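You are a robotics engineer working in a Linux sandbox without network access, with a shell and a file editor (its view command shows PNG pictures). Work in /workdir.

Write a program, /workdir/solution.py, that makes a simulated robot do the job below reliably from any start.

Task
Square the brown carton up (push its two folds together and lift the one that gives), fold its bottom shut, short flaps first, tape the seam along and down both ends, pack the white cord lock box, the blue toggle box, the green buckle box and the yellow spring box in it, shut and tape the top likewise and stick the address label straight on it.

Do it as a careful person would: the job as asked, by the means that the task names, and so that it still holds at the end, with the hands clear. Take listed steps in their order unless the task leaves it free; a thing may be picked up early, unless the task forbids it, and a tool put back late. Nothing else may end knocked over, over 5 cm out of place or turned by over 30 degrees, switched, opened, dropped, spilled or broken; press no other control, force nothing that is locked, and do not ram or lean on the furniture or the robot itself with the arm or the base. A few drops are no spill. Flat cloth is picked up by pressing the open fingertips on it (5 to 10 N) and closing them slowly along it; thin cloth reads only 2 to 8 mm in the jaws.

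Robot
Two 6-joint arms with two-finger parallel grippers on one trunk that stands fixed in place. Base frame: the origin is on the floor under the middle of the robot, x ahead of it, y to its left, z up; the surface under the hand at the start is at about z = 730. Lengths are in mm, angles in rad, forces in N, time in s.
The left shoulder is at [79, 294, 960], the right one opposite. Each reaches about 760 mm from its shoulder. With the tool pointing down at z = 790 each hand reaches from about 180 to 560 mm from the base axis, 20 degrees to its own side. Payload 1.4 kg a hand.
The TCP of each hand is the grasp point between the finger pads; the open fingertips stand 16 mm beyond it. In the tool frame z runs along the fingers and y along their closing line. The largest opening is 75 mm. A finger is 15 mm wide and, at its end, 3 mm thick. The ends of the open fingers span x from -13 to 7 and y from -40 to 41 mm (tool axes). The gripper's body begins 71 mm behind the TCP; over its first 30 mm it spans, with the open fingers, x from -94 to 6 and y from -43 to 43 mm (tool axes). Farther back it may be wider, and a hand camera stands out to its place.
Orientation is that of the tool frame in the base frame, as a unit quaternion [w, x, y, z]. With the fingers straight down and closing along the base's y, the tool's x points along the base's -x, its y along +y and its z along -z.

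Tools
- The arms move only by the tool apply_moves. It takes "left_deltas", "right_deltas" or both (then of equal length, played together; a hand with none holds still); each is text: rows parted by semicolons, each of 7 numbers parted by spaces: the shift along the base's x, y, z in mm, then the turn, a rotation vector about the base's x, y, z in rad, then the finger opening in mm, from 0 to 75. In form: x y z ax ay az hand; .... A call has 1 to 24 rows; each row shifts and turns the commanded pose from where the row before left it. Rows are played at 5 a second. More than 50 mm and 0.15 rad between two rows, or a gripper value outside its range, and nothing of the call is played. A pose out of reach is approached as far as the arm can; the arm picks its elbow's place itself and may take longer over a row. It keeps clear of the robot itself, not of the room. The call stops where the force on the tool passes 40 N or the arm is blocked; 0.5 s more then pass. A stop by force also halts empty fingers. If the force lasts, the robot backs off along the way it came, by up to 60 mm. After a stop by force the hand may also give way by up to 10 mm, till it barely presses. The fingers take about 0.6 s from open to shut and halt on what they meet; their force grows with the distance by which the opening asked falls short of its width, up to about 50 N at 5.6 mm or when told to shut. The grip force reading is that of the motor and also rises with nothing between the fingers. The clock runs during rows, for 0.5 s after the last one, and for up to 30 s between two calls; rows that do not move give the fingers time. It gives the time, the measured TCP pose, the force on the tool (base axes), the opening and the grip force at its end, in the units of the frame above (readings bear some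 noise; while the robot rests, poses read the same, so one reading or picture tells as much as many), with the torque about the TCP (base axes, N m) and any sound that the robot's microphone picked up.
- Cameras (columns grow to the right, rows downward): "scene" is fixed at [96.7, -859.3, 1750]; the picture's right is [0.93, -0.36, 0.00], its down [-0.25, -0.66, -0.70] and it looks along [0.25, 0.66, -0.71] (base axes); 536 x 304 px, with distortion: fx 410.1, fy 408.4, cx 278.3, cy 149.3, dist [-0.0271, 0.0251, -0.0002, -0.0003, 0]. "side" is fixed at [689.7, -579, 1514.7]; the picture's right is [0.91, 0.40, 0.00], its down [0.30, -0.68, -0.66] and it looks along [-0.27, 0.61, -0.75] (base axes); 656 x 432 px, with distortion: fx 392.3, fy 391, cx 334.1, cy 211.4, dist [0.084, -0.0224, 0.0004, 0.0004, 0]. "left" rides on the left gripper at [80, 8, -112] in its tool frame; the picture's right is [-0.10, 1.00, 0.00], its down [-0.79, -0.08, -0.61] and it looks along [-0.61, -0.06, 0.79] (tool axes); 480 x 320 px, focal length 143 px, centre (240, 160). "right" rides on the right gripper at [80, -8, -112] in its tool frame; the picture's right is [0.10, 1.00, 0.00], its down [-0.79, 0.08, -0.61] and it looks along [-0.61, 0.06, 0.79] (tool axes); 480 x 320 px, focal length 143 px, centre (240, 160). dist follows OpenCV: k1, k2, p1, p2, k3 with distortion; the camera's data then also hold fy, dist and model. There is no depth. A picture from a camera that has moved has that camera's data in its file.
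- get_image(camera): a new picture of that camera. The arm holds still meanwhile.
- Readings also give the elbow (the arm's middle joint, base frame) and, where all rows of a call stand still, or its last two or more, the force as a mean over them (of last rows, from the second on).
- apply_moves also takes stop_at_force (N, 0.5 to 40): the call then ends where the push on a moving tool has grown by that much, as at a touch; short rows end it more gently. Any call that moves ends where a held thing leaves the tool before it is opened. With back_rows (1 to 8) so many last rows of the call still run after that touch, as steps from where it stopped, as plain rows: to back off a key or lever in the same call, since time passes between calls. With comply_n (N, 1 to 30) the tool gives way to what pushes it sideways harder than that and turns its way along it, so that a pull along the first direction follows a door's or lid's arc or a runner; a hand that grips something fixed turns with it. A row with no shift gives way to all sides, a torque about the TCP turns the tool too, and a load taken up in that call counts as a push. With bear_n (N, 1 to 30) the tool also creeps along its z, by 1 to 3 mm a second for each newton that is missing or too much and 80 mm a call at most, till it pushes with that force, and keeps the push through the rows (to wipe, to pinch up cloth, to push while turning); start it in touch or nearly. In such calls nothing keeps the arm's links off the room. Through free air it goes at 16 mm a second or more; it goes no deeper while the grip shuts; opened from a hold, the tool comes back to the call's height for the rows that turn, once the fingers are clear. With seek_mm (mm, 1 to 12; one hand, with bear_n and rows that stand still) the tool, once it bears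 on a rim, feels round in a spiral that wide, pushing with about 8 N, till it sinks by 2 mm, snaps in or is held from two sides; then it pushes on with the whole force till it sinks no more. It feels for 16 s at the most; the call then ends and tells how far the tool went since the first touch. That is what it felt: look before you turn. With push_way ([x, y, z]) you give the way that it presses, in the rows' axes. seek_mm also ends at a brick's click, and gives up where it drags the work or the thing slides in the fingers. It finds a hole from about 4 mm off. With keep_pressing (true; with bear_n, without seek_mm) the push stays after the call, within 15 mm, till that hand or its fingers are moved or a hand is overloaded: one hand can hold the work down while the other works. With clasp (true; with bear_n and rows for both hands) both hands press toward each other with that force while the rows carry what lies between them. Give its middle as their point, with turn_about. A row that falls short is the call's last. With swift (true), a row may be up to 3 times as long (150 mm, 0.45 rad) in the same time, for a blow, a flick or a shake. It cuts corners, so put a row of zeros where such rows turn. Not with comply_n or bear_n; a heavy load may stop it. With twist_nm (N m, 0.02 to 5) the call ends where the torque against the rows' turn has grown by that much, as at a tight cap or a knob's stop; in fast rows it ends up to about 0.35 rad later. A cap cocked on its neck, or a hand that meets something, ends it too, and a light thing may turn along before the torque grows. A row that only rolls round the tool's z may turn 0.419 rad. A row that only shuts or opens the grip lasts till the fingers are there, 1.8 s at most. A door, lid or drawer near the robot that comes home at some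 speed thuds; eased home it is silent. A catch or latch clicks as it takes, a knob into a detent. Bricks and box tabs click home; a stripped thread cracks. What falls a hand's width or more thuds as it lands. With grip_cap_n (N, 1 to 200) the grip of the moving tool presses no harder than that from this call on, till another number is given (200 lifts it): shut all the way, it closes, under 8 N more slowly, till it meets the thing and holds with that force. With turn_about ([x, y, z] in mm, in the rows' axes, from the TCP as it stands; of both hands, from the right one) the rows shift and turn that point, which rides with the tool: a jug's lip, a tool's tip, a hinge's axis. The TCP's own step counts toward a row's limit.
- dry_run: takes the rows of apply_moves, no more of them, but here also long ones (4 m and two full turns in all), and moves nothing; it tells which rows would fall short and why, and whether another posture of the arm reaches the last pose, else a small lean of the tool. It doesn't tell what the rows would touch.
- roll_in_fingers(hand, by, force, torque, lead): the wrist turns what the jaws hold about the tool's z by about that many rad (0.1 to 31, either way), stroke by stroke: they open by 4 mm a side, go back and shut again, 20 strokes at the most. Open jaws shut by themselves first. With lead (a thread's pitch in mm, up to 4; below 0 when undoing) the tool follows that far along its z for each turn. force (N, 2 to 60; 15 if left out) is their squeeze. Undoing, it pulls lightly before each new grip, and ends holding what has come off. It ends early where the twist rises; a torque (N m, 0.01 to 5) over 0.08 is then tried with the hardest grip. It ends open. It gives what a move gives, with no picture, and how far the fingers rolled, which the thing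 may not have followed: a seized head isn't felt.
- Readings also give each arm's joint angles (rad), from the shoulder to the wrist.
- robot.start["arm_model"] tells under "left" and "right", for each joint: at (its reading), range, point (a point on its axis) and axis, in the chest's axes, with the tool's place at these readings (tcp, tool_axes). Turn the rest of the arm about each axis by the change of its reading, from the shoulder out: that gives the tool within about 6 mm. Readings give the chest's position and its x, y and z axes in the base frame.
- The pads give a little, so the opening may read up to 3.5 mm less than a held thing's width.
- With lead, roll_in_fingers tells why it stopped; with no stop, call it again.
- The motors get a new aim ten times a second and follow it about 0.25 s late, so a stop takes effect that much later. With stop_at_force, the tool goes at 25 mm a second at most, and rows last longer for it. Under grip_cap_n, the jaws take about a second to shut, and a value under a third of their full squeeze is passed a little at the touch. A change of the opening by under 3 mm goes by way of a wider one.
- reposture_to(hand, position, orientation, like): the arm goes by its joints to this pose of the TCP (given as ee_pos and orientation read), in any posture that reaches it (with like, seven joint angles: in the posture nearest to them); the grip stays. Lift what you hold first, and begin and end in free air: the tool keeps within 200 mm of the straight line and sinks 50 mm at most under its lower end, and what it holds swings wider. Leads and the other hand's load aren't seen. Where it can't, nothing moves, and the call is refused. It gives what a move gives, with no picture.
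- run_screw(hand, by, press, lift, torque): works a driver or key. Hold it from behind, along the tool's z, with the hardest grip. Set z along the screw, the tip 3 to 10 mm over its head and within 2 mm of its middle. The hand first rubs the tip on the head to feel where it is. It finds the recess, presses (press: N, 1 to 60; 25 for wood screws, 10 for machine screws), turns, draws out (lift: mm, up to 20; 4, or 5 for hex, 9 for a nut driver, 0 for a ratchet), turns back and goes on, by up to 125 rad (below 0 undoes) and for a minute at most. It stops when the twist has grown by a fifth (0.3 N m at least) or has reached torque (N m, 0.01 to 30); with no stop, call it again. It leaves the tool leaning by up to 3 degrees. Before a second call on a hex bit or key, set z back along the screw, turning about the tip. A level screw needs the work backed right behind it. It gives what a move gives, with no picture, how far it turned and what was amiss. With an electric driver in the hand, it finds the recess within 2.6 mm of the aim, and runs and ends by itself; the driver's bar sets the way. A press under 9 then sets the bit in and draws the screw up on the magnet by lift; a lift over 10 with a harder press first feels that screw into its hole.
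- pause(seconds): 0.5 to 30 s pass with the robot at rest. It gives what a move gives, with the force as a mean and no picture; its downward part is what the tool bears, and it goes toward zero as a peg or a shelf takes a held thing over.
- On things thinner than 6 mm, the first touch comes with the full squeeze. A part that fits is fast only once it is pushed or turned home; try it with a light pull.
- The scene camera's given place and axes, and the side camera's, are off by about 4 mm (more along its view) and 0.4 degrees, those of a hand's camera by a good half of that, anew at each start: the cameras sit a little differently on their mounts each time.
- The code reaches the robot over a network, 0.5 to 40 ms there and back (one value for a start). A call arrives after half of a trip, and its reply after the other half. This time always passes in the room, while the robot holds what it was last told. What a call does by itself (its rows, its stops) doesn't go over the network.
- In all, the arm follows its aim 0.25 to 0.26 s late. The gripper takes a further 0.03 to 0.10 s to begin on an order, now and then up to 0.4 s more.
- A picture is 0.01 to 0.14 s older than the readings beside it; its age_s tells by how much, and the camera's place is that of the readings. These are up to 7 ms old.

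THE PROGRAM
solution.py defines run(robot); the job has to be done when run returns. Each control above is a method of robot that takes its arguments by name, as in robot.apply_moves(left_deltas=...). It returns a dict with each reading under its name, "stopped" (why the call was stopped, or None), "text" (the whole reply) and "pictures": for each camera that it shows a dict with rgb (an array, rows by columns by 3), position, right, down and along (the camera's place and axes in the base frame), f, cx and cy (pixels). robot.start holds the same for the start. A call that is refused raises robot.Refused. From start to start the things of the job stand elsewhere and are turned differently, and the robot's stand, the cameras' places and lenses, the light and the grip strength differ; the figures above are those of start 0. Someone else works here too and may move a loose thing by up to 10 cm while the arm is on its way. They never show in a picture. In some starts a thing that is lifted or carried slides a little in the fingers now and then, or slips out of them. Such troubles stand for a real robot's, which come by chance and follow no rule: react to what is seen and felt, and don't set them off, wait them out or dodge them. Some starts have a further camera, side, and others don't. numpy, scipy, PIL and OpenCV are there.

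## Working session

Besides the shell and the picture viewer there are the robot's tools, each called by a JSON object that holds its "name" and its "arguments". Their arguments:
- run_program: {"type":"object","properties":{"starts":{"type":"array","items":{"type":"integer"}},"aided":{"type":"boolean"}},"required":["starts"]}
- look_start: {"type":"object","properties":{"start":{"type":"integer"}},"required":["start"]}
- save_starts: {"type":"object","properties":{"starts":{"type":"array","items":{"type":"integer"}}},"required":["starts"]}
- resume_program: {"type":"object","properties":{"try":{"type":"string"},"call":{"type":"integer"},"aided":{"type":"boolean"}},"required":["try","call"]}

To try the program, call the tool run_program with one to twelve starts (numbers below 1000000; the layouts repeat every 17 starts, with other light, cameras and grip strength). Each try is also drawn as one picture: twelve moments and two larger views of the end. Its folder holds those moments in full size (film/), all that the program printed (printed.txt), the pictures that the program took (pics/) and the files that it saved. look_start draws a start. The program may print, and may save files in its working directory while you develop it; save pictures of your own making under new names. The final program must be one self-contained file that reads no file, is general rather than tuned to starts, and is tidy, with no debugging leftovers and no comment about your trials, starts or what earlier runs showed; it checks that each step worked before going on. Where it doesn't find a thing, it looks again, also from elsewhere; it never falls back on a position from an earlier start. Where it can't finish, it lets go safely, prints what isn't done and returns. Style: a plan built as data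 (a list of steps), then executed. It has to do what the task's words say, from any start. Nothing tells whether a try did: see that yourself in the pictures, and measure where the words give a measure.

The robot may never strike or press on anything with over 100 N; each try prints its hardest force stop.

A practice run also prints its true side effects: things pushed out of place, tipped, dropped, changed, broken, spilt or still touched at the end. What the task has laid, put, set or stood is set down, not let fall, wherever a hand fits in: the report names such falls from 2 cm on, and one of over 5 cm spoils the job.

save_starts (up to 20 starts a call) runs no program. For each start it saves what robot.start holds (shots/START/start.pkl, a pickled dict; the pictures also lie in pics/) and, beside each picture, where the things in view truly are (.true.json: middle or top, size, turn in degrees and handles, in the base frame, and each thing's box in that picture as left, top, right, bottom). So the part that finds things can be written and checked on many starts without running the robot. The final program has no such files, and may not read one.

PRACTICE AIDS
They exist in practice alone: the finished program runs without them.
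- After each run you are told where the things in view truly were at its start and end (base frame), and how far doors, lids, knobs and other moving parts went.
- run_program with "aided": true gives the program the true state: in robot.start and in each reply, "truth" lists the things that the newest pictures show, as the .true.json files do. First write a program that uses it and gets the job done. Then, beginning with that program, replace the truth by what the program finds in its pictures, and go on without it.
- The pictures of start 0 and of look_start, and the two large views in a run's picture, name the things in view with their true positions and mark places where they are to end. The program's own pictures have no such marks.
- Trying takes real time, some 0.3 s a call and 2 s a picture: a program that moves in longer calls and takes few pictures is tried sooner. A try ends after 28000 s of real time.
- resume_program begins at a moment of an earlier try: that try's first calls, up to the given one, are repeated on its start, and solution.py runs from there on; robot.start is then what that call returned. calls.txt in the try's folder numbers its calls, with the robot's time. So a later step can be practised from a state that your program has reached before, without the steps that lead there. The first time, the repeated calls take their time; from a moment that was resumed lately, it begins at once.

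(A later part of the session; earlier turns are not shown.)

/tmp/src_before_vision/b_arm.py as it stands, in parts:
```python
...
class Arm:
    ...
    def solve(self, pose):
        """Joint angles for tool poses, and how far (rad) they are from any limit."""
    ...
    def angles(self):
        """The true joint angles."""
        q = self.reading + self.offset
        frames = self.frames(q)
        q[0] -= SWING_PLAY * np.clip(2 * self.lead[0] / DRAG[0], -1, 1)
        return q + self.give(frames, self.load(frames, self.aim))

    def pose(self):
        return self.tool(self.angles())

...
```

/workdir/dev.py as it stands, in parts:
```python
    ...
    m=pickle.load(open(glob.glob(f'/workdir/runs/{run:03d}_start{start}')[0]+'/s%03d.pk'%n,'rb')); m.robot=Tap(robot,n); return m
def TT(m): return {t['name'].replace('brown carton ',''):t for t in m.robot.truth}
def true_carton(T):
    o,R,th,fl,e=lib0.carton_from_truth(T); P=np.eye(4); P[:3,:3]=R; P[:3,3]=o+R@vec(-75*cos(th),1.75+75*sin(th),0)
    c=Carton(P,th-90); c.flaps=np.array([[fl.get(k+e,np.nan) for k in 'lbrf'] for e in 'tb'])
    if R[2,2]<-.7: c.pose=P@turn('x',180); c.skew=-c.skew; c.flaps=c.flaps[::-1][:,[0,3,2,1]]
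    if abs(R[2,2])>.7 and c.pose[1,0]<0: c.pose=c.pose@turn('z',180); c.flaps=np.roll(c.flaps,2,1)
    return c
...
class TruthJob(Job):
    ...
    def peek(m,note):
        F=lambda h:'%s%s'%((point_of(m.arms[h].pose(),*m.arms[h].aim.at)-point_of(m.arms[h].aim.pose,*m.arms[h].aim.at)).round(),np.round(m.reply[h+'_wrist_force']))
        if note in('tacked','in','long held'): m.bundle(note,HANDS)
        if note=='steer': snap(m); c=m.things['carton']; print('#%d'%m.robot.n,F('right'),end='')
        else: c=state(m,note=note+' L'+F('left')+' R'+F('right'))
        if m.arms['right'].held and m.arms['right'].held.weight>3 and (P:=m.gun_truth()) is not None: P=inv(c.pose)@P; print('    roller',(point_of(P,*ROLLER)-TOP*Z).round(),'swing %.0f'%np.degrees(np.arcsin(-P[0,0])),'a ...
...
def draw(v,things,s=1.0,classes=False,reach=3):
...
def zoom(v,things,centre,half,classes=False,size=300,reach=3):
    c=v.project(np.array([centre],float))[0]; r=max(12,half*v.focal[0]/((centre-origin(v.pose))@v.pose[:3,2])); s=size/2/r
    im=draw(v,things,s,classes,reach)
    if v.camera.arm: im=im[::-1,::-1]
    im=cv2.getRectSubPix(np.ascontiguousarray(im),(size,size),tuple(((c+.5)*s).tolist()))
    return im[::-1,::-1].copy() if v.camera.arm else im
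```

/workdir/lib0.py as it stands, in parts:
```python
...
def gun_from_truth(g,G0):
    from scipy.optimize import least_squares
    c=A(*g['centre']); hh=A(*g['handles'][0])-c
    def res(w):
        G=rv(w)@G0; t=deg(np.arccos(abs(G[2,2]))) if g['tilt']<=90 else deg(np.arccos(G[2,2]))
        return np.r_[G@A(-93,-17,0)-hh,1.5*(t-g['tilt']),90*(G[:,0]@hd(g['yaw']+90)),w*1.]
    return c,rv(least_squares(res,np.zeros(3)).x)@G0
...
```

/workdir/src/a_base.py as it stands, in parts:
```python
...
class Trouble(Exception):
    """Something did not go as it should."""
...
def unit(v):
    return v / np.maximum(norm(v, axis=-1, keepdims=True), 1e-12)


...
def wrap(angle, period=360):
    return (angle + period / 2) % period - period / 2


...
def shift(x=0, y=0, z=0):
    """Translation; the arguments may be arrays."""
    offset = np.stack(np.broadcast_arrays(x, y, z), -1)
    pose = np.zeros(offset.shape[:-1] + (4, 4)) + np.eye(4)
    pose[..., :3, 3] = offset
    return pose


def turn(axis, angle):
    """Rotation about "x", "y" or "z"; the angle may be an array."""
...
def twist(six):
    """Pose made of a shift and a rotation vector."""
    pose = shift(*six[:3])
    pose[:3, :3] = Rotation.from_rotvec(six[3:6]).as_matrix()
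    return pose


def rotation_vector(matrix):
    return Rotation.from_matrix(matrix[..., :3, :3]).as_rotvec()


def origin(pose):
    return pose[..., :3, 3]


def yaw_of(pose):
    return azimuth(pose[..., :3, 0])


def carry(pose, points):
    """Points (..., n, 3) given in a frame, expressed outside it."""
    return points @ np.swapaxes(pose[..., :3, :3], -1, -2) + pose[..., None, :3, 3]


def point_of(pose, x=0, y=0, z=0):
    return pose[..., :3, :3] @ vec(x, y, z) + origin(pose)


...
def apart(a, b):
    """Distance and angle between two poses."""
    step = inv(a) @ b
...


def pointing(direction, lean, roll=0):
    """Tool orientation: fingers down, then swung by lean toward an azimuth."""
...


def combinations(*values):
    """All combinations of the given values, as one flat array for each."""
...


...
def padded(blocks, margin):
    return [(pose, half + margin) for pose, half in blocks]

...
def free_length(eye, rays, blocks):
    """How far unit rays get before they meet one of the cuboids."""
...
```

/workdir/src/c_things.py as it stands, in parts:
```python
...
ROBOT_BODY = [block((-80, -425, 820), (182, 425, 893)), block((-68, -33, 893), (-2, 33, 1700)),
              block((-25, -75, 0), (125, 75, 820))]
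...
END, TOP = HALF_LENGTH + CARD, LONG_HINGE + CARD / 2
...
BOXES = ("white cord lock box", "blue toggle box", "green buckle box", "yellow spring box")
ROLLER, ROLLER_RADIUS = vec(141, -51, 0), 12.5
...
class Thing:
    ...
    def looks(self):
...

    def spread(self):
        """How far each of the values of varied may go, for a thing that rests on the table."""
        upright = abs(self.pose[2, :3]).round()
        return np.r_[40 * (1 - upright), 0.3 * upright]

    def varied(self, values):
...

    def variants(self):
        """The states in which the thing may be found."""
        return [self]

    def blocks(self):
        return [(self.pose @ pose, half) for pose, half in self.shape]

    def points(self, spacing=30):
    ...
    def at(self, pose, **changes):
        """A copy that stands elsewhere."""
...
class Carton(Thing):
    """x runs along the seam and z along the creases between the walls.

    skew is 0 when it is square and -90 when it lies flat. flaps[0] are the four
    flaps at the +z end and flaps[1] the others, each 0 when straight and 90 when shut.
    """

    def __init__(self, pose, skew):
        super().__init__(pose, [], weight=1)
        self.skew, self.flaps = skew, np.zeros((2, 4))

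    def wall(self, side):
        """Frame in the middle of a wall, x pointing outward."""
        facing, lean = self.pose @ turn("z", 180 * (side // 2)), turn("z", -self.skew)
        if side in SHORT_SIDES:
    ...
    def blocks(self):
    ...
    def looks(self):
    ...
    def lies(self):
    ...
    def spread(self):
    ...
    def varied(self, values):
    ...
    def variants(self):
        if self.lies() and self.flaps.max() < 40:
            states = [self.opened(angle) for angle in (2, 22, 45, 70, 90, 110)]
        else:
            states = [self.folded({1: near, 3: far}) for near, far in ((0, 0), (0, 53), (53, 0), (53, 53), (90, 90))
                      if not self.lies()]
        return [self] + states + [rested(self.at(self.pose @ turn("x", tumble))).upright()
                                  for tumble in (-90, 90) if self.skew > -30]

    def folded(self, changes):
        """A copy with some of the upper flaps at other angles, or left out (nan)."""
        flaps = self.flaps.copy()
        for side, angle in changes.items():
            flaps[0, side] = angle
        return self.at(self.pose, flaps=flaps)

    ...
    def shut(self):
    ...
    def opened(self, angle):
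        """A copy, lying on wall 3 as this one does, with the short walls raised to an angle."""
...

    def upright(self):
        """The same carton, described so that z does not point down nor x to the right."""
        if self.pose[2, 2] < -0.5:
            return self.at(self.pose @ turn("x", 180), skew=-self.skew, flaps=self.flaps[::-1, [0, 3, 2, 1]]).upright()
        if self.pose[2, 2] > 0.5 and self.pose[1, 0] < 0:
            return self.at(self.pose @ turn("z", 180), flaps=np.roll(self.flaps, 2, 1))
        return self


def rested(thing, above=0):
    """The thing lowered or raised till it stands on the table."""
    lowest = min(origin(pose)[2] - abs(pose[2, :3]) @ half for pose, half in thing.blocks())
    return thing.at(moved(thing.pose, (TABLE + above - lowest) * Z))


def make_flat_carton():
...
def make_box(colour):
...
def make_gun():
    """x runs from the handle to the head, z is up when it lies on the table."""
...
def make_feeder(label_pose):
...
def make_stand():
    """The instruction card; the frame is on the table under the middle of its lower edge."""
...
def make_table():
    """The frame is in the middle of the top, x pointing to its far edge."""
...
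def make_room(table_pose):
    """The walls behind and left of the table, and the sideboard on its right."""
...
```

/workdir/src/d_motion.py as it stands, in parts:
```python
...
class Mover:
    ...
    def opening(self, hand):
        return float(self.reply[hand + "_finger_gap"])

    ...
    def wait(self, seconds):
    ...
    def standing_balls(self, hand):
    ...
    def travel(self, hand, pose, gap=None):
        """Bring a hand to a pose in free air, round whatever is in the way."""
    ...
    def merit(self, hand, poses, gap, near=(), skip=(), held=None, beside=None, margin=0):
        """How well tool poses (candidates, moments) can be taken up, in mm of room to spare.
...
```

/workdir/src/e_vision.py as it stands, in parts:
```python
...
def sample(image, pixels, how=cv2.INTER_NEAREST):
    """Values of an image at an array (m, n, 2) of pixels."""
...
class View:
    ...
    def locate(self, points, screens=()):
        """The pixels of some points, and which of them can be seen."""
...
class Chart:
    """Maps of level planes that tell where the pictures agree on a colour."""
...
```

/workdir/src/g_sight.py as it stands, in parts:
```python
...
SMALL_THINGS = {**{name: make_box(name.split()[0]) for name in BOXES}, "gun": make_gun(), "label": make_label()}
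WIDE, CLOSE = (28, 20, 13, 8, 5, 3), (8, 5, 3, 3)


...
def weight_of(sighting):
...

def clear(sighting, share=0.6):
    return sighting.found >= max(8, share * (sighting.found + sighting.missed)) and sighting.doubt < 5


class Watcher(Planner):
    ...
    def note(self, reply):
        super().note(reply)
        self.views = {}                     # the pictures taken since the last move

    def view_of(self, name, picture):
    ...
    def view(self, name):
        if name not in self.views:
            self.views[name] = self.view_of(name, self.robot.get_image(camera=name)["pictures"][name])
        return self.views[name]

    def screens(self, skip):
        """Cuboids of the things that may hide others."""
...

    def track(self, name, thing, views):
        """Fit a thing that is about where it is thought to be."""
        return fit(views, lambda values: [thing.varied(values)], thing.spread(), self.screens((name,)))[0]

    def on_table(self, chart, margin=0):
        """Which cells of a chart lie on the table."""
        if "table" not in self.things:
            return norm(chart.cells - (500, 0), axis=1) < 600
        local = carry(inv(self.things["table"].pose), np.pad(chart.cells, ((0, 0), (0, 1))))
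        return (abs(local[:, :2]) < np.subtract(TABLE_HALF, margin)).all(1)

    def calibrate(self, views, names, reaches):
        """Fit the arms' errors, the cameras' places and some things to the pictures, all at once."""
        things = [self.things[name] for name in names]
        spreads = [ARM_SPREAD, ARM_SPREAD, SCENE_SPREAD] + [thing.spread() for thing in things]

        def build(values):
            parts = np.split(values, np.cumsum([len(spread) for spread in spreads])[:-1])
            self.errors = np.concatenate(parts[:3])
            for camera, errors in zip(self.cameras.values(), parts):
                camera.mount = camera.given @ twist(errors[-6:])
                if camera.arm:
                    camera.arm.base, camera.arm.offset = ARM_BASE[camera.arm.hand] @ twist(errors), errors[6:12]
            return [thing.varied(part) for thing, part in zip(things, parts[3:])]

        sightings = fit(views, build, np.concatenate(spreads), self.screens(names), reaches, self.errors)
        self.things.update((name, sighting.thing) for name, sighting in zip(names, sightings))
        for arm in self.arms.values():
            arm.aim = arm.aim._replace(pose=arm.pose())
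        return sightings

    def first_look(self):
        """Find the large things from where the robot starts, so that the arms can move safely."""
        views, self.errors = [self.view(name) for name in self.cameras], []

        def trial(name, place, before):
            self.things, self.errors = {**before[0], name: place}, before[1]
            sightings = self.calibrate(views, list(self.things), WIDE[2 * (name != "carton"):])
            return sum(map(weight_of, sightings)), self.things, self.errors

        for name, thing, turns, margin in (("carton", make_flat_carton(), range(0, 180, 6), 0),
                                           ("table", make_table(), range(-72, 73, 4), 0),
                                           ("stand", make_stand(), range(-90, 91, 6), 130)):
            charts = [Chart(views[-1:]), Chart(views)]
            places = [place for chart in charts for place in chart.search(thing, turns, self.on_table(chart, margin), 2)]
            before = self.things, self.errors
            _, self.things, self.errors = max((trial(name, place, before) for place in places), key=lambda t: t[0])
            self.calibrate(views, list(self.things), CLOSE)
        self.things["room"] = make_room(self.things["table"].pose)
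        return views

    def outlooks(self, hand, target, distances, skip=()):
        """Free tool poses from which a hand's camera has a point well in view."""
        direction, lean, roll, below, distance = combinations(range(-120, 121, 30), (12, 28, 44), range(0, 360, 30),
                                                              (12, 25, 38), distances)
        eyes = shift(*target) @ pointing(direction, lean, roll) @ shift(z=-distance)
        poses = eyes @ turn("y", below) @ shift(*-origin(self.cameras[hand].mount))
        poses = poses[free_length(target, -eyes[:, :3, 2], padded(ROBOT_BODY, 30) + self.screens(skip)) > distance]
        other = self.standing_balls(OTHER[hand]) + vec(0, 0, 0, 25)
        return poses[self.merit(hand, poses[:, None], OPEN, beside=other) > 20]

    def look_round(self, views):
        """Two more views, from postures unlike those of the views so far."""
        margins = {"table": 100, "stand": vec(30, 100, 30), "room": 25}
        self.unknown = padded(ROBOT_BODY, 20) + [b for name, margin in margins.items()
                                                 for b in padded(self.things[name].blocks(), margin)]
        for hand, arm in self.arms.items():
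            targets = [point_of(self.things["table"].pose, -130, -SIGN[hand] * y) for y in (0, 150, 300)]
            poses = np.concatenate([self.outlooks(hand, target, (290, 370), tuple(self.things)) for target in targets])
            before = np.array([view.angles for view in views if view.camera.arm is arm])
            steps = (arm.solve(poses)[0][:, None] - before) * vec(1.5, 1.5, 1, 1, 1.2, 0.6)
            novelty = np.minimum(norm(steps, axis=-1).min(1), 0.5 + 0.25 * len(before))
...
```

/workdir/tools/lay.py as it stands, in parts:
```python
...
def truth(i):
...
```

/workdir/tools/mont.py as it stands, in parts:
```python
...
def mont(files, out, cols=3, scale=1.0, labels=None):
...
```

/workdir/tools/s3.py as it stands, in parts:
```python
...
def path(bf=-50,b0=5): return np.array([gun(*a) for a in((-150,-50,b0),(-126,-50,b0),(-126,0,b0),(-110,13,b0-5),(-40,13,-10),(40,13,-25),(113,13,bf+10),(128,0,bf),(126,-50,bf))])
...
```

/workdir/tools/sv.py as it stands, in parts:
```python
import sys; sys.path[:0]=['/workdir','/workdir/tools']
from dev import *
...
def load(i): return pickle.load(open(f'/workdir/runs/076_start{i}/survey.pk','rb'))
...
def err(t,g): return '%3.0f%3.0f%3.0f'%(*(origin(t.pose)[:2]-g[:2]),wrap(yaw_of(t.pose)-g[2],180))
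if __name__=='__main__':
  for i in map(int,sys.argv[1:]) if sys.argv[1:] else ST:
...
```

```bash
cd /workdir && python - <<'E'
s=open('src/g_sight.py').read()
a=s.index("    def first_look"); 
head=s[:a]
head=head.replace('''WIDE, CLOSE = (28, 20, 13, 8, 5, 3), (8, 5, 3, 3)
''','''HELD_SPREAD = vec(9, 1.5, 9, 0.02, 0.15, 0.04)                  # of a thing between the fingers
WIDE, CLOSE = (28, 20, 13, 8, 5, 3), (8, 5, 3, 3)               # pixels searched in the rounds of a fit
''')
a=head.index("    def track"); b=head.index("    def on_table")
head=head[:a]+'''    def views_of(self, thing):
        """Pictures from those cameras that point at a thing."""
        def points_at(camera):
            eye = camera.arm.pose() @ camera.mount if camera.arm else camera.mount
            return unit(origin(inv(eye) @ thing.pose))[2] > 0.4

        return [self.view(name) for name, camera in self.cameras.items() if points_at(camera)]

    def track(self, name, thing, views):
        """Fit a thing that is about where it is thought to be."""
        return fit(views, lambda values: [thing.varied(values)], thing.spread(), self.screens((name, "feeder" * (name == "label"))))[0]

    def search(self, name, thing, chart, allowed):
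        """The best sighting of a thing in some cells of a chart."""
        turns = range(-180, 180, 10) if name in ("gun", "label") else range(-90, 90, 10)
        return max((self.track(name, place, chart.views) for place in chart.search(thing, turns, allowed)), key=weight_of)

    def record(self, name, thing):
        self.things[name] = thing.tidied()
        if name == "label":
            self.things["feeder"] = make_feeder(thing.pose)
        if name == "table":
            self.things["room"] = make_room(thing.pose)

'''+head[b:]
head=head.replace('''    def calibrate(self, views, names, reaches):
        """Fit the arms' errors, the cameras' places and some things to the pictures, all at once."""
''','''    # -- At the start --------------------------------------------------------

    def calibrate(self, views, reaches):
        """Fit the arms' errors, the cameras' places and the known things to the pictures, all at once."""
        names = [name for name, thing in self.things.items() if thing.looks()]
''').replace("self.screens(names), reaches","self.screens(tuple(names)), reaches").replace('''        self.things.update((name, sighting.thing) for name, sighting in zip(names, sightings))
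''','''        for name, sighting in zip(names, sightings):
            self.record(name, sighting.thing)
''')
s=head+'''    def first_look(self):
        """Find the large things from where the robot starts, so that the arms can move safely."""
        views, self.errors = [self.view(name) for name in self.cameras], []

        def trial(name, place, before):
            self.things, self.errors = {**before[0], name: place}, before[1]
            sightings = self.calibrate(views, WIDE if name == "carton" else WIDE[2:])
            return sum(map(weight_of, sightings)), self.things, self.errors

        self.things = {}
        for name, thing, turns, margin in (("carton", make_flat_carton(), range(0, 180, 6), 0),
                                           ("table", make_table(), range(-72, 73, 4), 0),
                                           ("stand", make_stand(), range(-90, 91, 6), 130)):
            places = [place for chart in (Chart(views[-1:]), Chart(views))
                      for place in chart.search(thing, turns, self.on_table(chart, margin), 2)]
            before = self.things, self.errors
            _, self.things, self.errors = max((trial(name, place, before) for place in places), key=lambda t: t[0])
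            self.calibrate(views, CLOSE)
        return views

    def look_round(self, views):
        """Two more views: of what has been seen least, from postures unlike the earlier ones."""
        margins = {"table": 100, "stand": vec(30, 100, 30), "room": 25}
        self.unknown = padded(ROBOT_BODY, 20) + [b for name, margin in margins.items()
                                                 for b in padded(self.things[name].blocks(), margin)]
        targets = carry(self.things["table"].pose, np.transpose(combinations((-220, -70), range(-390, 391, 130), (0,))))
        cover = sum(view.locate(targets)[1] / norm(targets - origin(view.pose), axis=1) ** 2 for view in views)
        for hand, arm in self.arms.items():
            options = (self.outlooks(hand, targets[k], (290, 370), tuple(self.things)) for k in np.argsort(cover))
            poses = np.concatenate([arm.aim.pose[None], *itertools.islice(filter(len, options), 4)])
            before = np.array([view.angles for view in views if view.camera.arm is arm])
            steps = norm((arm.solve(poses)[0][:, None] - before) * vec(1.5, 1.5, 1, 1, 1.2, 0.6), axis=-1)
            novelty = np.minimum(steps.min(1), 0.5 + 0.25 * len(before))
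            self.visit(hand, poses, 0.2 * steps[:, -1] - novelty)
        self.unknown = []
        self.wait(0.5)
        return [self.view(hand) for hand in HANDS]

    def take_stock(self, views):
        """Improve the calibration, and search the table for the things that are not yet found."""
        self.calibrate(views, WIDE[1:])
        chart, stand = Chart(views), self.things["stand"]
        self.record("stand", max((self.track("stand", stand.at(stand.pose @ shift(y=y)), views)
                                  for y in range(-150, 151, 50)), key=weight_of).thing)
        for name, thing in SMALL_THINGS.items():
            if name not in self.things:
                sighting = self.search(name, thing, chart, self.on_table(chart))
                if clear(sighting) and sighting.found > 40:
                    self.record(name, sighting.thing)

    def survey(self):
        """Look round till all things are found and it is known how far the arms are off."""
        views = self.first_look()
        for rounds in (3, 4, 3, 3):
            for _ in range(rounds):
                views += self.look_round(views)
            views.append(self.view("scene"))
            self.take_stock(views)
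            missing = [name for name in SMALL_THINGS if name not in self.things]
            if len(views) > 15 and not missing:
                self.calibrate(views, CLOSE)
                return
        raise Trouble("not found: " + ", ".join(missing))

    # -- During the job ------------------------------------------------------

    def outlooks(self, hand, target, distances, skip):
        """Free tool poses from which a hand's camera has a point well in view."""
        direction, lean, roll, below, distance = combinations(range(-120, 121, 30), (12, 28, 44), range(0, 360, 30),
                                                              (12, 25, 38), distances)
        eyes = shift(*target) @ pointing(direction, lean, roll) @ shift(z=-distance)
        poses = eyes @ turn("y", below) @ shift(*-origin(self.cameras[hand].mount))
        poses = poses[free_length(target, -eyes[:, :3, 2], padded(ROBOT_BODY, 30) + self.screens(skip)) > distance]
        other = self.standing_balls(OTHER[hand]) + vec(0, 0, 0, 25)
        return poses[self.merit(hand, poses[:, None], OPEN, beside=other) > 20]

    def visit(self, hand, poses, cost):
        """Go to the cheapest of some poses to which there is a way."""
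        for k in np.argsort(cost)[:9:3]:
            with contextlib.suppress(NoWay):
                return self.travel(hand, poses[k], OPEN)

    def glances(self, name, thing):
        """Sets of views of a thing: first from where the hands are, then from one new place after another."""
        views, target = self.views_of(thing), origin(thing.pose)
        yield views
        for hand in 2 * sorted(HANDS, key=lambda hand: norm(target - origin(ARM_BASE[hand]))):
            arm = self.arms[hand]
            if arm.held or arm.aim.force.any():
                continue
            poses = self.outlooks(hand, target, (270, 340, 430), (name, "feeder"))
            if len(poses):
                ways = unit(origin(poses @ self.cameras[hand].mount) - target)
                likeness = (ways @ np.transpose([unit(origin(view.pose) - target) for view in views])).max(1)
                self.visit(hand, poses, 900 * np.maximum(likeness, 0.85) + norm(origin(poses) - target, axis=1)
                           + norm((arm.solve(poses)[0] - arm.angles()) * LEVERS, axis=1) / 4)
                self.wait(0.5)
                views = views + self.views_of(thing)
                yield views[-4:]

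    def sighting(self, name, views, radius=180):
        """The best fit for a thing: as it is thought to be, else in another state, else at another place."""
        thing = self.things[name]
        best = self.track(name, thing, views)
        if not clear(best, 0.8):
            best = max([best] + [self.track(name, other, views) for other in thing.variants()], key=weight_of)
        if best.missed > 0.3 * best.found or radius > 200:
            chart = Chart(views)
            near = norm(chart.cells - origin(thing.pose)[:2], axis=1) < radius
            for guess in [thing] + thing.variants()[:2]:
                best = max(best, self.search(name, guess, chart, near & self.on_table(chart, -100)), key=weight_of)
                if clear(best, 0.7):
                    break
        return best

    def see(self, name):
        """Where and how a thing is now."""
        for count, views in enumerate(self.glances(name, self.things[name])):
            sighting = self.sighting(name, views, 180 + 300 * (count // 2))
            self.peek("see", name, sighting, views)
            if clear(sighting, 0.7 if count < 2 else 0.55):
                self.record(name, sighting.thing)
                return self.things[name]
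        raise Trouble(f"the {name} is not to be seen")

    def confirm(self, name):
        """Look at a thing from where the hands are: it may have been moved while they came."""
        sighting = self.sighting(name, self.views_of(self.things[name]))
        self.peek("confirm", name, sighting, self.views_of(self.things[name]))
        if clear(sighting):
            self.record(name, sighting.thing)
        elif sighting.missed > sighting.found + 5:
            raise Trouble(f"the {name} is no longer where it was")
        return self.things[name]

    def see_held(self, hand):
        """Find how a thing sits between the fingers."""
        arm = self.arms[hand]
        tool, held = arm.pose(), arm.held
        views = self.views_of(held.at(tool))
        best = max((fit(views, lambda values: [held.at(tool @ twist(values) @ held.pose)], HELD_SPREAD,
                        self.screens((hand,)), start=vec(0, 0, 0, 0, swivel))[0] for swivel in (0, -0.2, 0.2)),
                   key=weight_of)
        self.peek("held", hand, best, views)
        if not clear(best, 0.5):
            raise Trouble(f"what the {hand} hand holds has slid")
        arm.held = held.at(inv(tool) @ best.thing.pose)
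'''
open('src/g_sight.py','w').write(s)

s=open('src/c_things.py').read()
s=s.replace('''        """The states in which the thing may be found."""
        return [self]
''','''        """Other states in which the thing may be found."""
        return []

    def tidied(self):
        """The same thing, described in the usual one of the ways that its symmetry allows."""
        return self
''')
a=s.index("    def variants(self):\n        if self.lies()"); b=s.index("    def folded")
s=s[:a]+'''    def variants(self):
        tipped = [rested(self.at(self.pose @ turn("x", tumble))).tidied() for tumble in (-90, 90) if self.skew > -30]
        if self.lies():
            return tipped + [self.opened(angle) for angle in (2, 22, 45, 70, 90, 110) if self.flaps.max() < 40]
        return tipped + [self.folded({1: near, 3: far}) for near, far in ((0, 0), (0, 53), (53, 53), (90, 90))]

'''+s[b:]
s=s.replace("def upright(self)","def tidied(self)").replace(".upright()",".tidied()")
open('src/c_things.py','w').write(s)
s=open('src/h_steps.py').read().replace(".upright()",".tidied()"); open('src/h_steps.py','w').write(s)
E
ls runs/0{67,68,71,72,73,74,75}*/b*.pkl | awk -F/ '{printf "%s/%s ", substr($2,1,3), substr($3,2,3)}'; cat > tools/bt.py <<'E'
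"""test of sighting on the bundles of start 4"""
import sys; sys.path[:0]=['/workdir','/workdir/tools']
from sv import *
def base():
    if os.path.exists('/tmp/m4.pk'): return pickle.load(open('/tmp/m4.pk','rb'))
    m,V=load(4); m.take_stock(V[:10]); m.take_stock(V[:19]); m.calibrate(V[:19],CLOSE); m.views={}
    m.gauge=m.things['carton'].pose@inv(true_carton(truth(4)).pose); pickle.dump(m,open('/tmp/m4.pk','wb')); return m
def setup(m,f):
    d=pickle.load(open(f,'rb')); G=m.gauge
    for h,a in m.arms.items():
        o=d['arms'][h]; a.reading,a.lead,a.aim=o.reading,o.lead,o.aim; m.reply[h+'_finger_gap']=d['gaps'][h]
        a.held=o.held and (make_gun() if o.held.weight>3 else make_box('white')).at(o.held.pose)
    for n in SMALL_THINGS:
        m.things.pop(n,0)
        if n in d['things']: m.things[n]=SMALL_THINGS[n].at(G@d['things'][n].pose)
    T={t['name'].replace('brown carton ',''):t for t in d['truth']}
    def conv(o): c=Carton(G@o.pose,o.skew); c.flaps=o.flaps.copy(); return c
    b=d['things'].get('carton'); c=None
    try: c=conv(true_carton(T)); c.flaps=np.where(np.isnan(c.flaps),b.flaps if b else 0,c.flaps)
    except Exception: pass
    m.things['carton']=conv(b) if b else c
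    m.views={k:m.view_of(k,p) for k,p in d['pics'].items()}
    return d,T,c,list(m.views.values())
if __name__=='__main__':
  m=base(); ims=[]; L=[]
  for f in sorted(sum((glob.glob(f'/workdir/runs/0{r}*/b*.pkl') for r in (67,68,73,75)),[])):
    d,T,c,V=setup(m,f)
    if d['name']!='carton' or c is None: continue
    t0=time.time(); s=m.sighting('carton',V); t=s.thing.tidied(); e=origin(t.pose)-origin(c.pose); bad=norm(e)>5 or not clear(s,.7) or abs(t.flaps-c.flaps)[0].max()>20
    print(f[14:17],f[-7:-4],len(V),'%3d/%-3d %.1f'%s[1:],e.round(),'%.1f %.0f'%(wrap(yaw_of(t.pose)-yaw_of(c.pose)),t.skew-c.skew),(t.flaps-c.flaps)[0].round().astype(int),'%.1fs'%(time.time()-t0),'BAD'*int(bad))
    if bad and len(ims)<12: ims+=[zoom(v,[t],origin(t.pose),210,False,400) for v in V]; L+=[f[-7:-4]]*len(V)
  if ims: mont(ims,'v/m.png',3,1,L)
E
python tools/bt.py
```

```text
067/126 067/147 067/157 067/165 067/174 067/179 067/197 067/203 067/214 067/222 068/126 068/132 068/143 068/158 068/168 068/175 068/184 068/189 068/207 068/213 068/224 068/233 068/236 068/244 068/275 068/283 068/296 068/303 068/314 068/321 068/332 068/334 068/338 068/351 068/361 068/363 068/367 068/380 068/390 068/392 068/396 068/407 068/417 068/419 068/422 068/436 068/439 068/448 068/458 068/472 071/472 072/472 073/472 073/488 073/498 073/513 073/524 073/530 073/539 073/545 073/556 073/565 073/568 073/576 074/524 074/530 074/536 074/547 074/556 074/559 074/566 074/590 075/524 075/530 075/536 075/547 075/557 075/560 075/585 075/612 075/618 075/630 075/637 075/647 075/652 075/670 075/676 075/684 075/692 075/695 075/720 075/746 075/754 075/765 075/772 075/797 075/815 067 126 3 164/2   0.8 [-0.  1.  0.] 0.1 0 [-10   0 -10  -1] 0.1s 
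067 157 3 124/38  1.0 [ 1. -1.  0.] 0.1 -1 [-10 -26  -9  -1] 1.0s BAD
067 165 3 223/9   0.8 [ 1.  1. -0.] -0.6 0 [ 0 -1  0 -1] 0.1s 
067 214 3 166/2   0.9 [-1.  1.  0.] 0.0 1 [ 0 -1  0 -1] 0.1s 
067 222 3  64/20  1.2 [-4.  3.  0.] 0.4 -1 [-10  73  -9  -1] 0.9s BAD
068 126 3 167/0   0.8 [-0.  1.  0.] 0.0 0 [-10  -1 -10  -1] 0.1s 
068 132 3 218/8   1.0 [ 0.  0. -0.] -0.5 1 [ 0 -1  0 -1] 0.1s 
068 143 3 147/8   0.8 [-0.  0.  0.] 0.5 -0 [ 0 -1  0 -2] 0.1s 
068 168 3 136/6   0.7 [-1.  1. -0.] -0.1 -0 [-10  -2 -10  -1] 0.1s 
068 175 3 208/6   0.8 [-1.  1. -0.] -0.1 1 [ 0 -1  0  1] 0.1s 
068 224 3 138/8   1.1 [-1. -0.  0.] -0.3 0 [ 0 -2  0 -1] 0.1s 
068 233 3  66/19  1.1 [-2.  5.  0.] -0.7 2 [-10  -1  -9   0] 0.4s 
068 275 3 102/16  0.9 [ 1.  1. -0.] -0.1 0 [0 0 0 0] 0.1s 
068 283 3 156/13  0.8 [-1.  1. -0.] 0.1 1 [0 0 0 0] 0.1s 
068 296 3  99/11  0.8 [1. 1. 0.] 0.2 -0 [0 0 0 0] 0.1s 
068 303 3 144/8   0.8 [ 0.  1. -0.] -0.1 1 [0 0 0 0] 0.1s 
068 314 3  99/4   1.3 [-1. -1.  0.] 0.1 5 [98 89 99 90] 0.1s BAD
068 321 3 156/34  0.9 [-2.  1.  0.] 0.3 -1 [0 1 0 0] 0.1s 
068 332 3  42/61  2.0 [-39.   8.  14.] 2.4 9 [ 0 -4  2  0] 1.6s BAD
068 361 3  76/15  1.5 [-3.  0. -0.] 1.4 1 [ 0  2 -3  0] 0.1s 
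068 390 3  85/18  1.6 [2. 1. 0.] 0.5 1 [ 0 -1 -3 -1] 0.1s 
068 417 3  92/10  1.8 [-0.  1.  0.] 0.5 1 [ 0  0 -1 -1] 0.1s 
068 458 3  94/2   1.3 [-0.  1. -0.] 0.3 0 [-1  0 -1 -1] 0.1s 
068 472 3 114/8   1.2 [ 0.  0. -0.] 0.2 0 [-8 -1  0 -1] 0.1s 
073 472 3 119/3   1.1 [ 0.  1. -0.] 0.3 1 [-8 -1  0  0] 0.1s 
073 498 3 127/15  0.8 [1. 1. 0.] 0.1 0 [-10  -2   5   0] 0.1s 
073 524 3 145/1   0.8 [-1.  1.  0.] 0.4 1 [-10   0   2  -2] 0.1s 
073 530 3 216/15  1.2 [-0.  1. -0.] 0.0 0 [ 0 -2  0 -1] 0.1s 
073 556 3 147/7   1.0 [-0. -0.  0.] -0.1 1 [ 0 -2  0 -2] 0.1s 
073 565 3  36/17  1.7 [-3.  5. -0.] 2.0 1 [-10   0   0   0] 1.2s BAD
075 524 3 146/2   0.8 [-1.  1.  0.] 0.3 1 [-10  -1   2  -2] 0.1s 
075 547 3 131/2   1.0 [-1.  1.  0.] 0.6 1 [ 0  0  0 -2] 0.1s 
075 557 3  56/4   2.4 [-2.  2. -0.] 0.2 0 [-10   0   0   0] 0.1s 
075 612 3  94/6   1.2 [ 0.  1. -0.] -0.5 -0 [0 0 0 0] 0.1s 
075 618 3 142/8   0.9 [-0.  2.  0.] 0.0 0 [0 0 0 0] 0.1s 
075 630 3 107/6   1.0 [ 0. -1.  0.] -0.4 -1 [0 0 0 0] 0.1s 
075 637 3  85/9   1.4 [ 1.  2. -0.] -0.2 -1 [0 0 0 0] 0.1s 
075 684 3 106/1   1.3 [-0.  1.  0.] -0.0 0 [0 0 0 0] 0.1s 
075 692 3  47/20  1.2 [-3.  4.  0.] -0.9 2 [  0   0 -10   0] 0.7s BAD
075 746 3  99/8   0.9 [ 2. -0. -0.] 0.2 0 [0 0 0 0] 0.1s 
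075 754 3 122/22  1.0 [-0.  0. -0.] -0.1 1 [0 0 0 0] 0.1s 
075 765 3 102/4   0.8 [1. 0. 0.] 0.1 0 [0 0 0 0] 0.1s 
```

View /workdir/v/m.png

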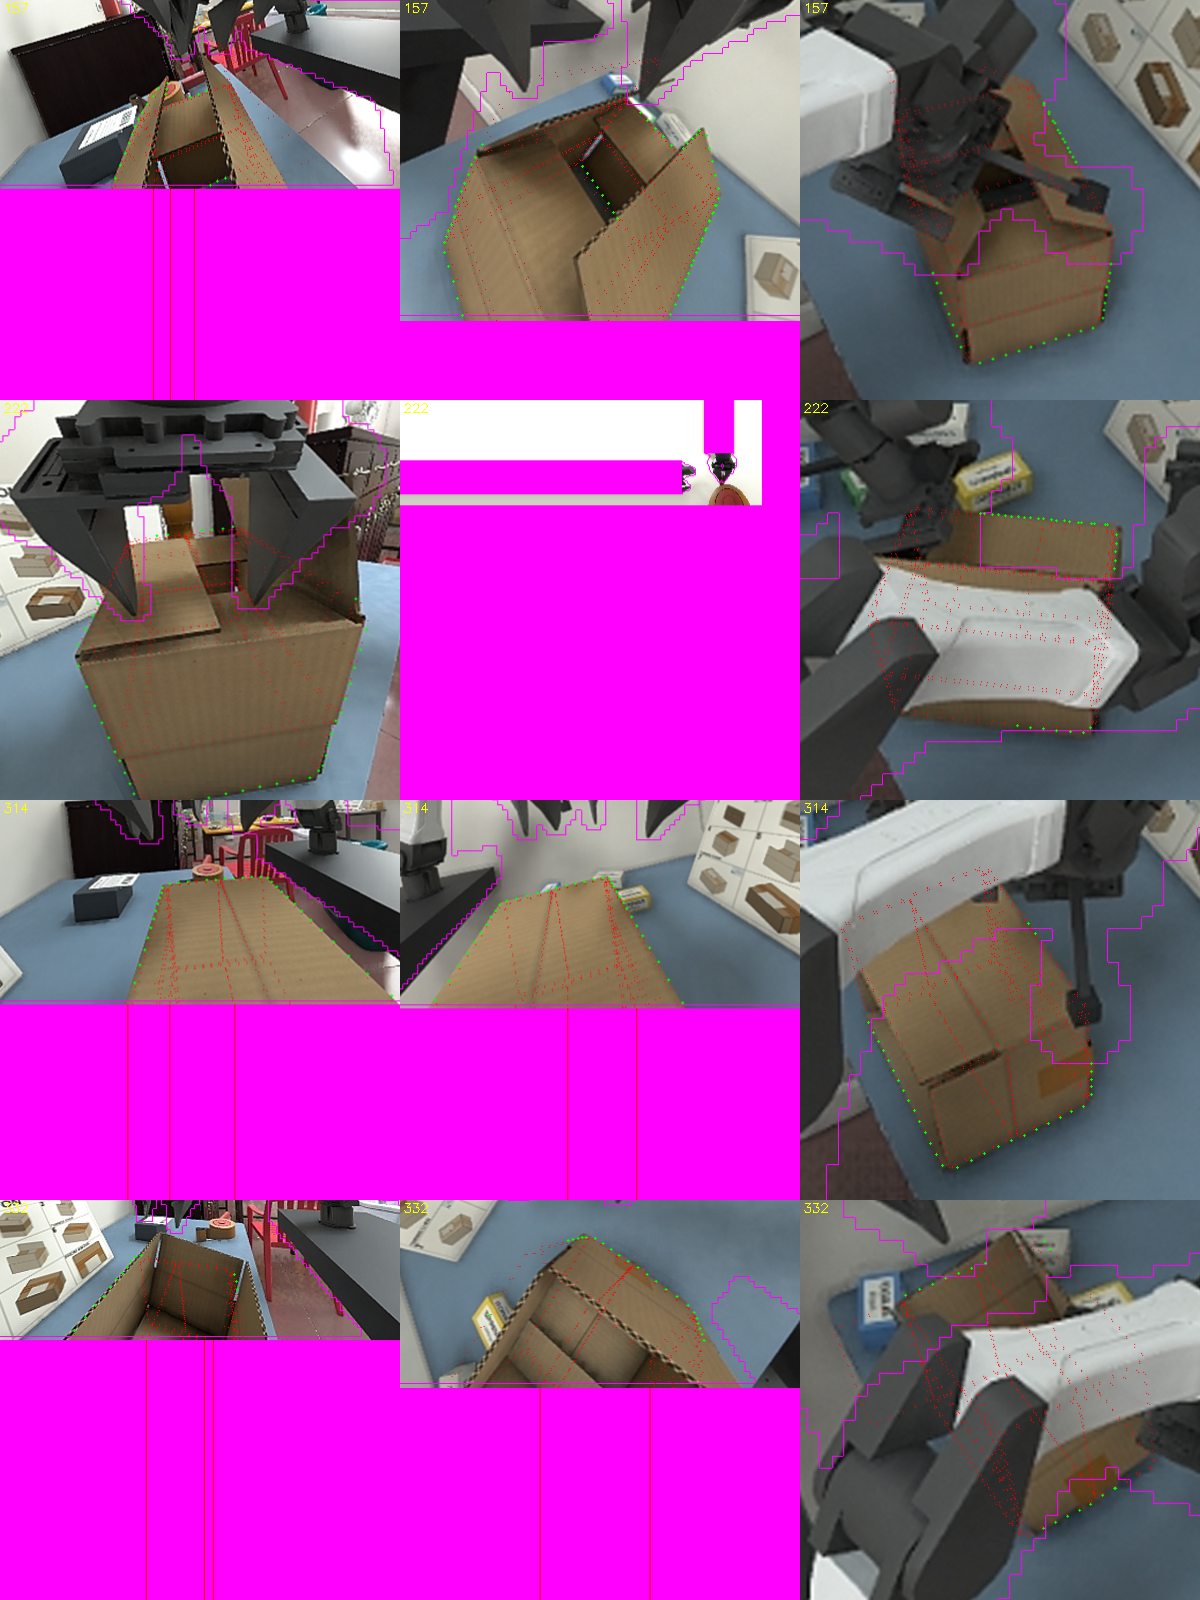

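```bash
cd /workdir && python - <<'E'
def edit(f,*pairs):
    s=open(f).read()
    for a,b in pairs:
        assert s.count(a)==1,(f,a,s.count(a)); s=s.replace(a,b)
    open(f,'w').write(s)
def between(f,a,b,new):
    s=open(f).read(); i=s.index(a); j=s.index(b,i) if b else len(s); open(f,'w').write(s[:i]+new+s[j:])
import inspect
open('tools/ed.py','w').write('''def edit(f,*pairs):
    f='/workdir/src/'+f; s=open(f).read()
    for a,b in pairs:
        assert s.count(a)==1,(f,a,s.count(a)); s=s.replace(a,b)
    open(f,'w').write(s)
def between(f,a,b,new):
    f='/workdir/src/'+f; s=open(f).read(); i=s.index(a); j=s.index(b,i) if b else len(s); open(f,'w').write(s[:i]+new+s[j:])
''')
E
python - <<'E'
import sys; sys.path.insert(0,'/workdir/tools')
from ed import *
edit('c_things.py',('''        self.skew, self.flaps = skew, np.zeros((2, 4))
''','''        self.skew, self.flaps, self.ends = skew, np.zeros((2, 4)), ("top", "bottom")
        self.taped = np.zeros((2, 4), bool)
'''),('''each 0 when straight and 90 when shut.
''','''each 0 when straight and 90 when shut.
    ends names these two ends, and taped tells down which walls their tape runs.
'''),('''        return tipped + [self.folded({1: near, 3: far}) for near, far in ((0, 0), (0, 53), (53, 53), (90, 90))]
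''','''        return tipped + [self.folded({side: angle}) for side in range(4) for angle in (0, 26, 53, 90)
                         if abs(angle - self.flaps[0, side]) > 15 and not self.taped[0].any()]
'''),('''    def spread(self):
        skew, flap''','''    def upper_end(self):
        return None if self.lies() else self.ends[0]

    def spread(self):
        skew, flap'''))
between('c_things.py','''        if self.pose[2, 2] < -0.5:''','''def rested''','''        if self.pose[2, 2] < -0.5:
            flipped = np.ix_((1, 0), (0, 3, 2, 1))
            return self.at(self.pose @ turn("x", 180), skew=-self.skew, ends=self.ends[::-1],
                           flaps=self.flaps[flipped], taped=self.taped[flipped]).tidied()
        if self.pose[2, 2] > 0.5 and self.pose[1, 0] < 0:
            return self.at(self.pose @ turn("z", 180), flaps=np.roll(self.flaps, 2, 1), taped=np.roll(self.taped, 2, 1))
        return self


''')
edit('g_sight.py',('''        self.views = {}                     # the pictures taken since the last move
''','''        self.views, self.seen = {}, set()   # the pictures taken and the things seen since the last move
'''),('''        if name not in self.views:
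''','''        if not self.views:
            self.wait(0.5)
        if name not in self.views:
'''),('''        self.unknown = []
        self.wait(0.5)
''','''        self.unknown = []
'''),('''                self.wait(0.5)
                views = views +''','''                views = views +'''),('''        if not clear(best, 0.8):
            best = max([best] + [self.track(name, other, views) for other in thing.variants()], key=weight_of)
''','''        for _ in range(2):
            if best.missed > 10:
                best = better(best, [self.track(name, other, views) for other in best.thing.variants()])
'''),('''best = max(best, self.search(name, guess, chart, near & self.on_table(chart, -100)), key=weight_of)''','''best = better(best, [self.search(name, guess, chart, near)])'''),
('''def clear(''','''def better(sighting, others):
    """The best of some sightings, if it is plainly better than the one at hand."""
    best = max([sighting, *others], key=weight_of)
    return best if weight_of(best) > weight_of(sighting) + 15 and best.found > best.missed else sighting


def clear('''),('''        for count, views in enumerate(self.glances''','''        if name in self.seen:
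            return self.things[name]
        for count, views in enumerate(self.glances'''),('''                self.record(name, sighting.thing)
                return self.things[name]
''','''                self.record(name, sighting.thing)
                self.seen.add(name)
                return self.things[name]
'''))
open('/workdir/src/g_sight.py','a').write('''
    def tape_shows(self):
        """Whether tape runs up the right end of the carton and on past the middle of the seam."""
        carton = self.see("carton")
        track = np.array([(-END, 0, TOP - depth) for depth in (28, 13)] + [(x, 0, TOP) for x in range(-101, 30, 18)])
        normals = np.where(track[:, 2:] < TOP, -carton.pose[:3, 0], Z)
        points = carry(carton.pose, track + vec(-12, 12, -45, 45)[:, None, None] * Y)
        evidence = np.full(len(track), -1.0)
        for views in self.glances("carton", carton.at(carton.pose @ shift(-END))):
            for view in views:
                pixels, seen = view.locate(points.reshape(-1, 3), self.screens(("carton",)))
                seen = seen.reshape(4, -1).all(0) & ((unit(origin(view.pose) - points[0]) * normals).sum(1) > 0.25)
                rgb = np.log(sample(view.rgb, pixels.reshape(4, -1, 2), cv2.INTER_LINEAR) + 4.0)
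                contrast = vec(0.5, 0.5, -0.5, -0.5) @ (rgb[..., 0] - rgb[..., 2])
                evidence[seen] = np.maximum(evidence, contrast)[seen]
            self.peek("tape", "carton", evidence, views)
            if evidence.min() > TAPE_CONTRAST:
                return True
        return False
''')
edit('g_sight.py',('WIDE, CLOSE =','TAPE_CONTRAST = 0.2                                             # log of red / blue, against the card\nWIDE, CLOSE ='))
E
cat > /tmp/t5.py <<'E'
import sys; sys.path[:0]=['/workdir','/workdir/tools']
from bt import *
m=base(); np.set_printoptions(precision=2); ims=[]
Watcher.peek=lambda m,k,n,e,v:print('   ',e if k=='tape' else e[1:])
for f in ('075/612','075/618','075/630','075/684','075/746','068/275'):
    d,T,c,V=setup(m,glob.glob('runs/%s*/b%s.pkl'%tuple(f.split('/')))[0]); m.things['carton']=c; m.seen={'carton'}; print(f)
    m.glances=lambda n,t:[V[2:],V]; m.tape_shows()
for f in sorted(sum((glob.glob(f'/workdir/runs/0{r}*/b*.pkl') for r in (68,73,74,75)),[])):
    d,T,c,V=setup(m,f); m.views_of=lambda t:V
    if d['name'] in ('held','in'):
        h='right' if d['name']=='held' else 'left'; a=m.arms[h]
        if h=='left': n=[b for b in BOXES if b not in m.things][-1]; a.held=SMALL_THINGS[n].at(a.held.pose)
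        b=a.held.pose; print(f[14:17],f[-7:-4],end='')
        try: m.see_held(h)
        except Trouble as e: print(e)
        P=a.pose()@a.held.pose
        if h=='right' and 'red tape gun' in T:
            cc,R=lib0.gun_from_truth(T['red tape gun'],P[:3,:3]); G=shift(*cc); G[:3,:3]=R; G=m.gauge@G
            print('      roller err',(point_of(inv(G)@P,*ROLLER)-ROLLER).round(1),'before',(point_of(inv(G)@a.pose()@b,*ROLLER)-ROLLER).round(1))
        else: print('      ',apart(b,a.held.pose))
        if f[-7:-4] in('560','695','351','380'): ims+=[cv2.resize(draw(v,[a.held.at(P)],1),(480,320)) for v in V if h=='right' or v.camera.arm is a]
mont(ims,'v/m.png',3,1)
E
python /tmp/t5.py
```

```text
075/612
    [-1. -1. -1. -1. -1. -1. -1. -1. -1. -1.]
    [-1.   -1.   -0.01 -0.12 -0.02  0.09  0.57  0.52  0.51  0.52]
075/618
    [-1. -1. -1. -1. -1. -1. -1. -1. -1. -1.]
    [ 0.57  0.64  0.17 -1.   -1.   -1.   -1.   -1.   -1.   -1.  ]
075/630
    [ 0.6   0.64  0.7   0.69  0.67 -1.   -1.   -1.   -1.   -1.  ]
    [0.6  0.64 0.7  0.69 0.67 0.16 0.18 0.25 0.49 0.46]
075/684
    [-1.   -1.    0.66  0.65  0.64  0.66  0.64  0.66  0.66  0.68]
    [-1.   -1.    0.66  0.65  0.64  0.66  0.64  0.66  0.66  0.68]
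075/746
    [-1. -1. -1. -1. -1. -1. -1. -1. -1. -1.]
    [-1.   -1.    0.59  0.61  0.65  0.58  0.49  0.46 -1.   -1.  ]
068/275
    [-1. -1. -1. -1. -1. -1. -1. -1. -1. -1.]
    [-1.   -1.    0.6   0.55 -1.   -1.   -1.   -1.   -1.   -1.  ]
068 236    (39, 17, np.float64(3.4519802479489523))
      roller err [-2.6 -0.2 -6.7] before [-1.5  0.3  2.1]
068 351    (0, 0, np.float64(15.888675212238432))
what the left hand holds has slid
       (np.float64(0.0), np.float64(3.443056965049533e-47))
068 380    (12, 0, np.float64(4.816875220454258))
       (np.float64(9.64278170363771), np.float64(1.2959583285546326))
068 407    (0, 1, np.float64(15.888675212238432))
what the left hand holds has slid
       (np.float64(6.287609773770319e-31), np.float64(1.437022923687103e-30))
068 448    (9, 0, np.float64(5.943292266182829))
what the left hand holds has slid
       (np.float64(8.758115402030107e-47), np.float64(0.0))
073 568    (36, 18, np.float64(3.520846838899457))
      roller err [-1.7 -1.6  5.9] before [-3.9 -2.6  7.8]
074 559    (29, 1, np.float64(4.026636942911669))
      roller err [ 0.5 -1.3 -2. ] before [-0.7 -2.5  0.6]
075 560    (38, 12, np.float64(3.473616246145912))
      roller err [ 1.3 -0.   6.5] before [-2.7 -0.9 15.1]
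075 695    (34, 18, np.float64(3.6516345920185636))
      roller err [-1.9  1.1 -5.8] before [-0.4  1.5  3.1]
```

View /workdir/v/m.png

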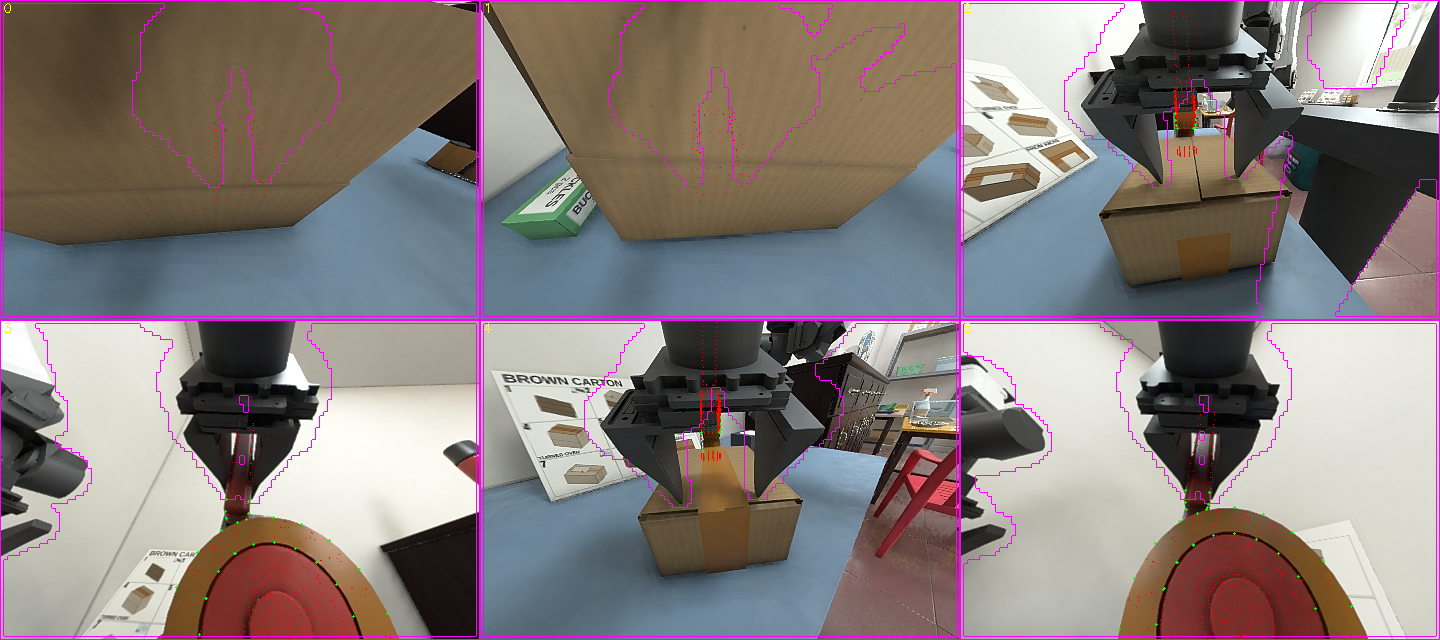

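```bash
cd /workdir && grep -n -A14 "def gun_from_truth" lib0.py; cat > /tmp/t6.py <<'E'
import sys; sys.path[:0]=['/workdir','/workdir/tools']
from bt import *
m=base(); ims=[]
for f in ('068/236','073/568','074/559','075/560','075/695'):
    d,T,c,V=setup(m,glob.glob('runs/%s*/b%s.pkl'%tuple(f.split('/')))[0]); v=V[1]
    if f=='075/560': print(T['red tape gun'])
    a=m.arms['right']; cc,R=lib0.gun_from_truth(T['red tape gun'],(a.pose()@a.held.pose)[:3,:3]); G=shift(*cc); G[:3,:3]=R; H=TAPING_GRIP@inv(a.pose())@m.gauge@G
    print(f,'truth: roll',point_of(H,*ROLL)-ROLL,'roller',point_of(H,*ROLLER)-ROLLER,np.degrees(rotation_vector(H)))
    ims.append(cv2.resize(v.lens['rgb'][::-1,::-1,::-1][130:,160:400],None,fx=2,fy=2,interpolation=cv2.INTER_CUBIC))
mont(ims,'v/m.png',3,1)
E
python /tmp/t6.py
```

```text
192:def gun_from_truth(g,G0):
193-    from scipy.optimize import least_squares
194-    c=A(*g['centre']); hh=A(*g['handles'][0])-c
195-    def res(w):
196-        G=rv(w)@G0; t=deg(np.arccos(abs(G[2,2]))) if g['tilt']<=90 else deg(np.arccos(G[2,2]))
197-        return np.r_[G@A(-93,-17,0)-hh,1.5*(t-g['tilt']),90*(G[:,0]@hd(g['yaw']+90)),w*1.]
198-    return c,rv(least_squares(res,np.zeros(3)).x)@G0
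199-class Gun:
200-    def __init__(s,b,h='right'): s.b=b; s.h=h; s.XR=np.diag([1.,-1,-1])
201-    def see(s,cam='side',update=True):
202-        b=s.b; b.pic(cam)
203-        for c in ('scene','left','right'):
204-            if 'red tape gun' not in b.T: b.wait(.5); b.pic(c)
205-        p,R=b.pose(s.h); s.c,s.G=gun_from_truth(b.T['red tape gun'],R@s.XR)
206-        if update: s.XR=R.T@s.G; s.Xp=R.T@(s.c-p)
068/236 truth: roll [ 1.6 -0.3 -4.7] roller [ 1.5 -0.4 -2.1] [-2.2 -0.1 -0.1]
073/568 truth: roll [ 2.6  0.8 -3. ] roller [ 3.8  3.3 -7.6] [4.3 0.2 1.2]
074/559 truth: roll [-0.   1.2 -2.8] roller [ 0.6  2.5 -0.7] [-1.4 -0.4  0.7]
{'name': 'red tape gun', 'centre': [428.0, -118.0, 912.0], 'size': [307.0, 125.0, 58.0], 'yaw': 47.0, 'tilt': 93, 'foot_top_z': [754.0, 1069.0], 'handles': [[423.0, -106.0, 1006.0]]}
075/560 truth: roll [ 2.   0.9 -8.6] roller [  1.9   1.1 -15.1] [0.9 3.1 0.1]
075/695 truth: roll [ 0.6 -1.2 -4.6] roller [ 0.4 -1.6 -3.1] [-1.6  0.1 -0.2]
```

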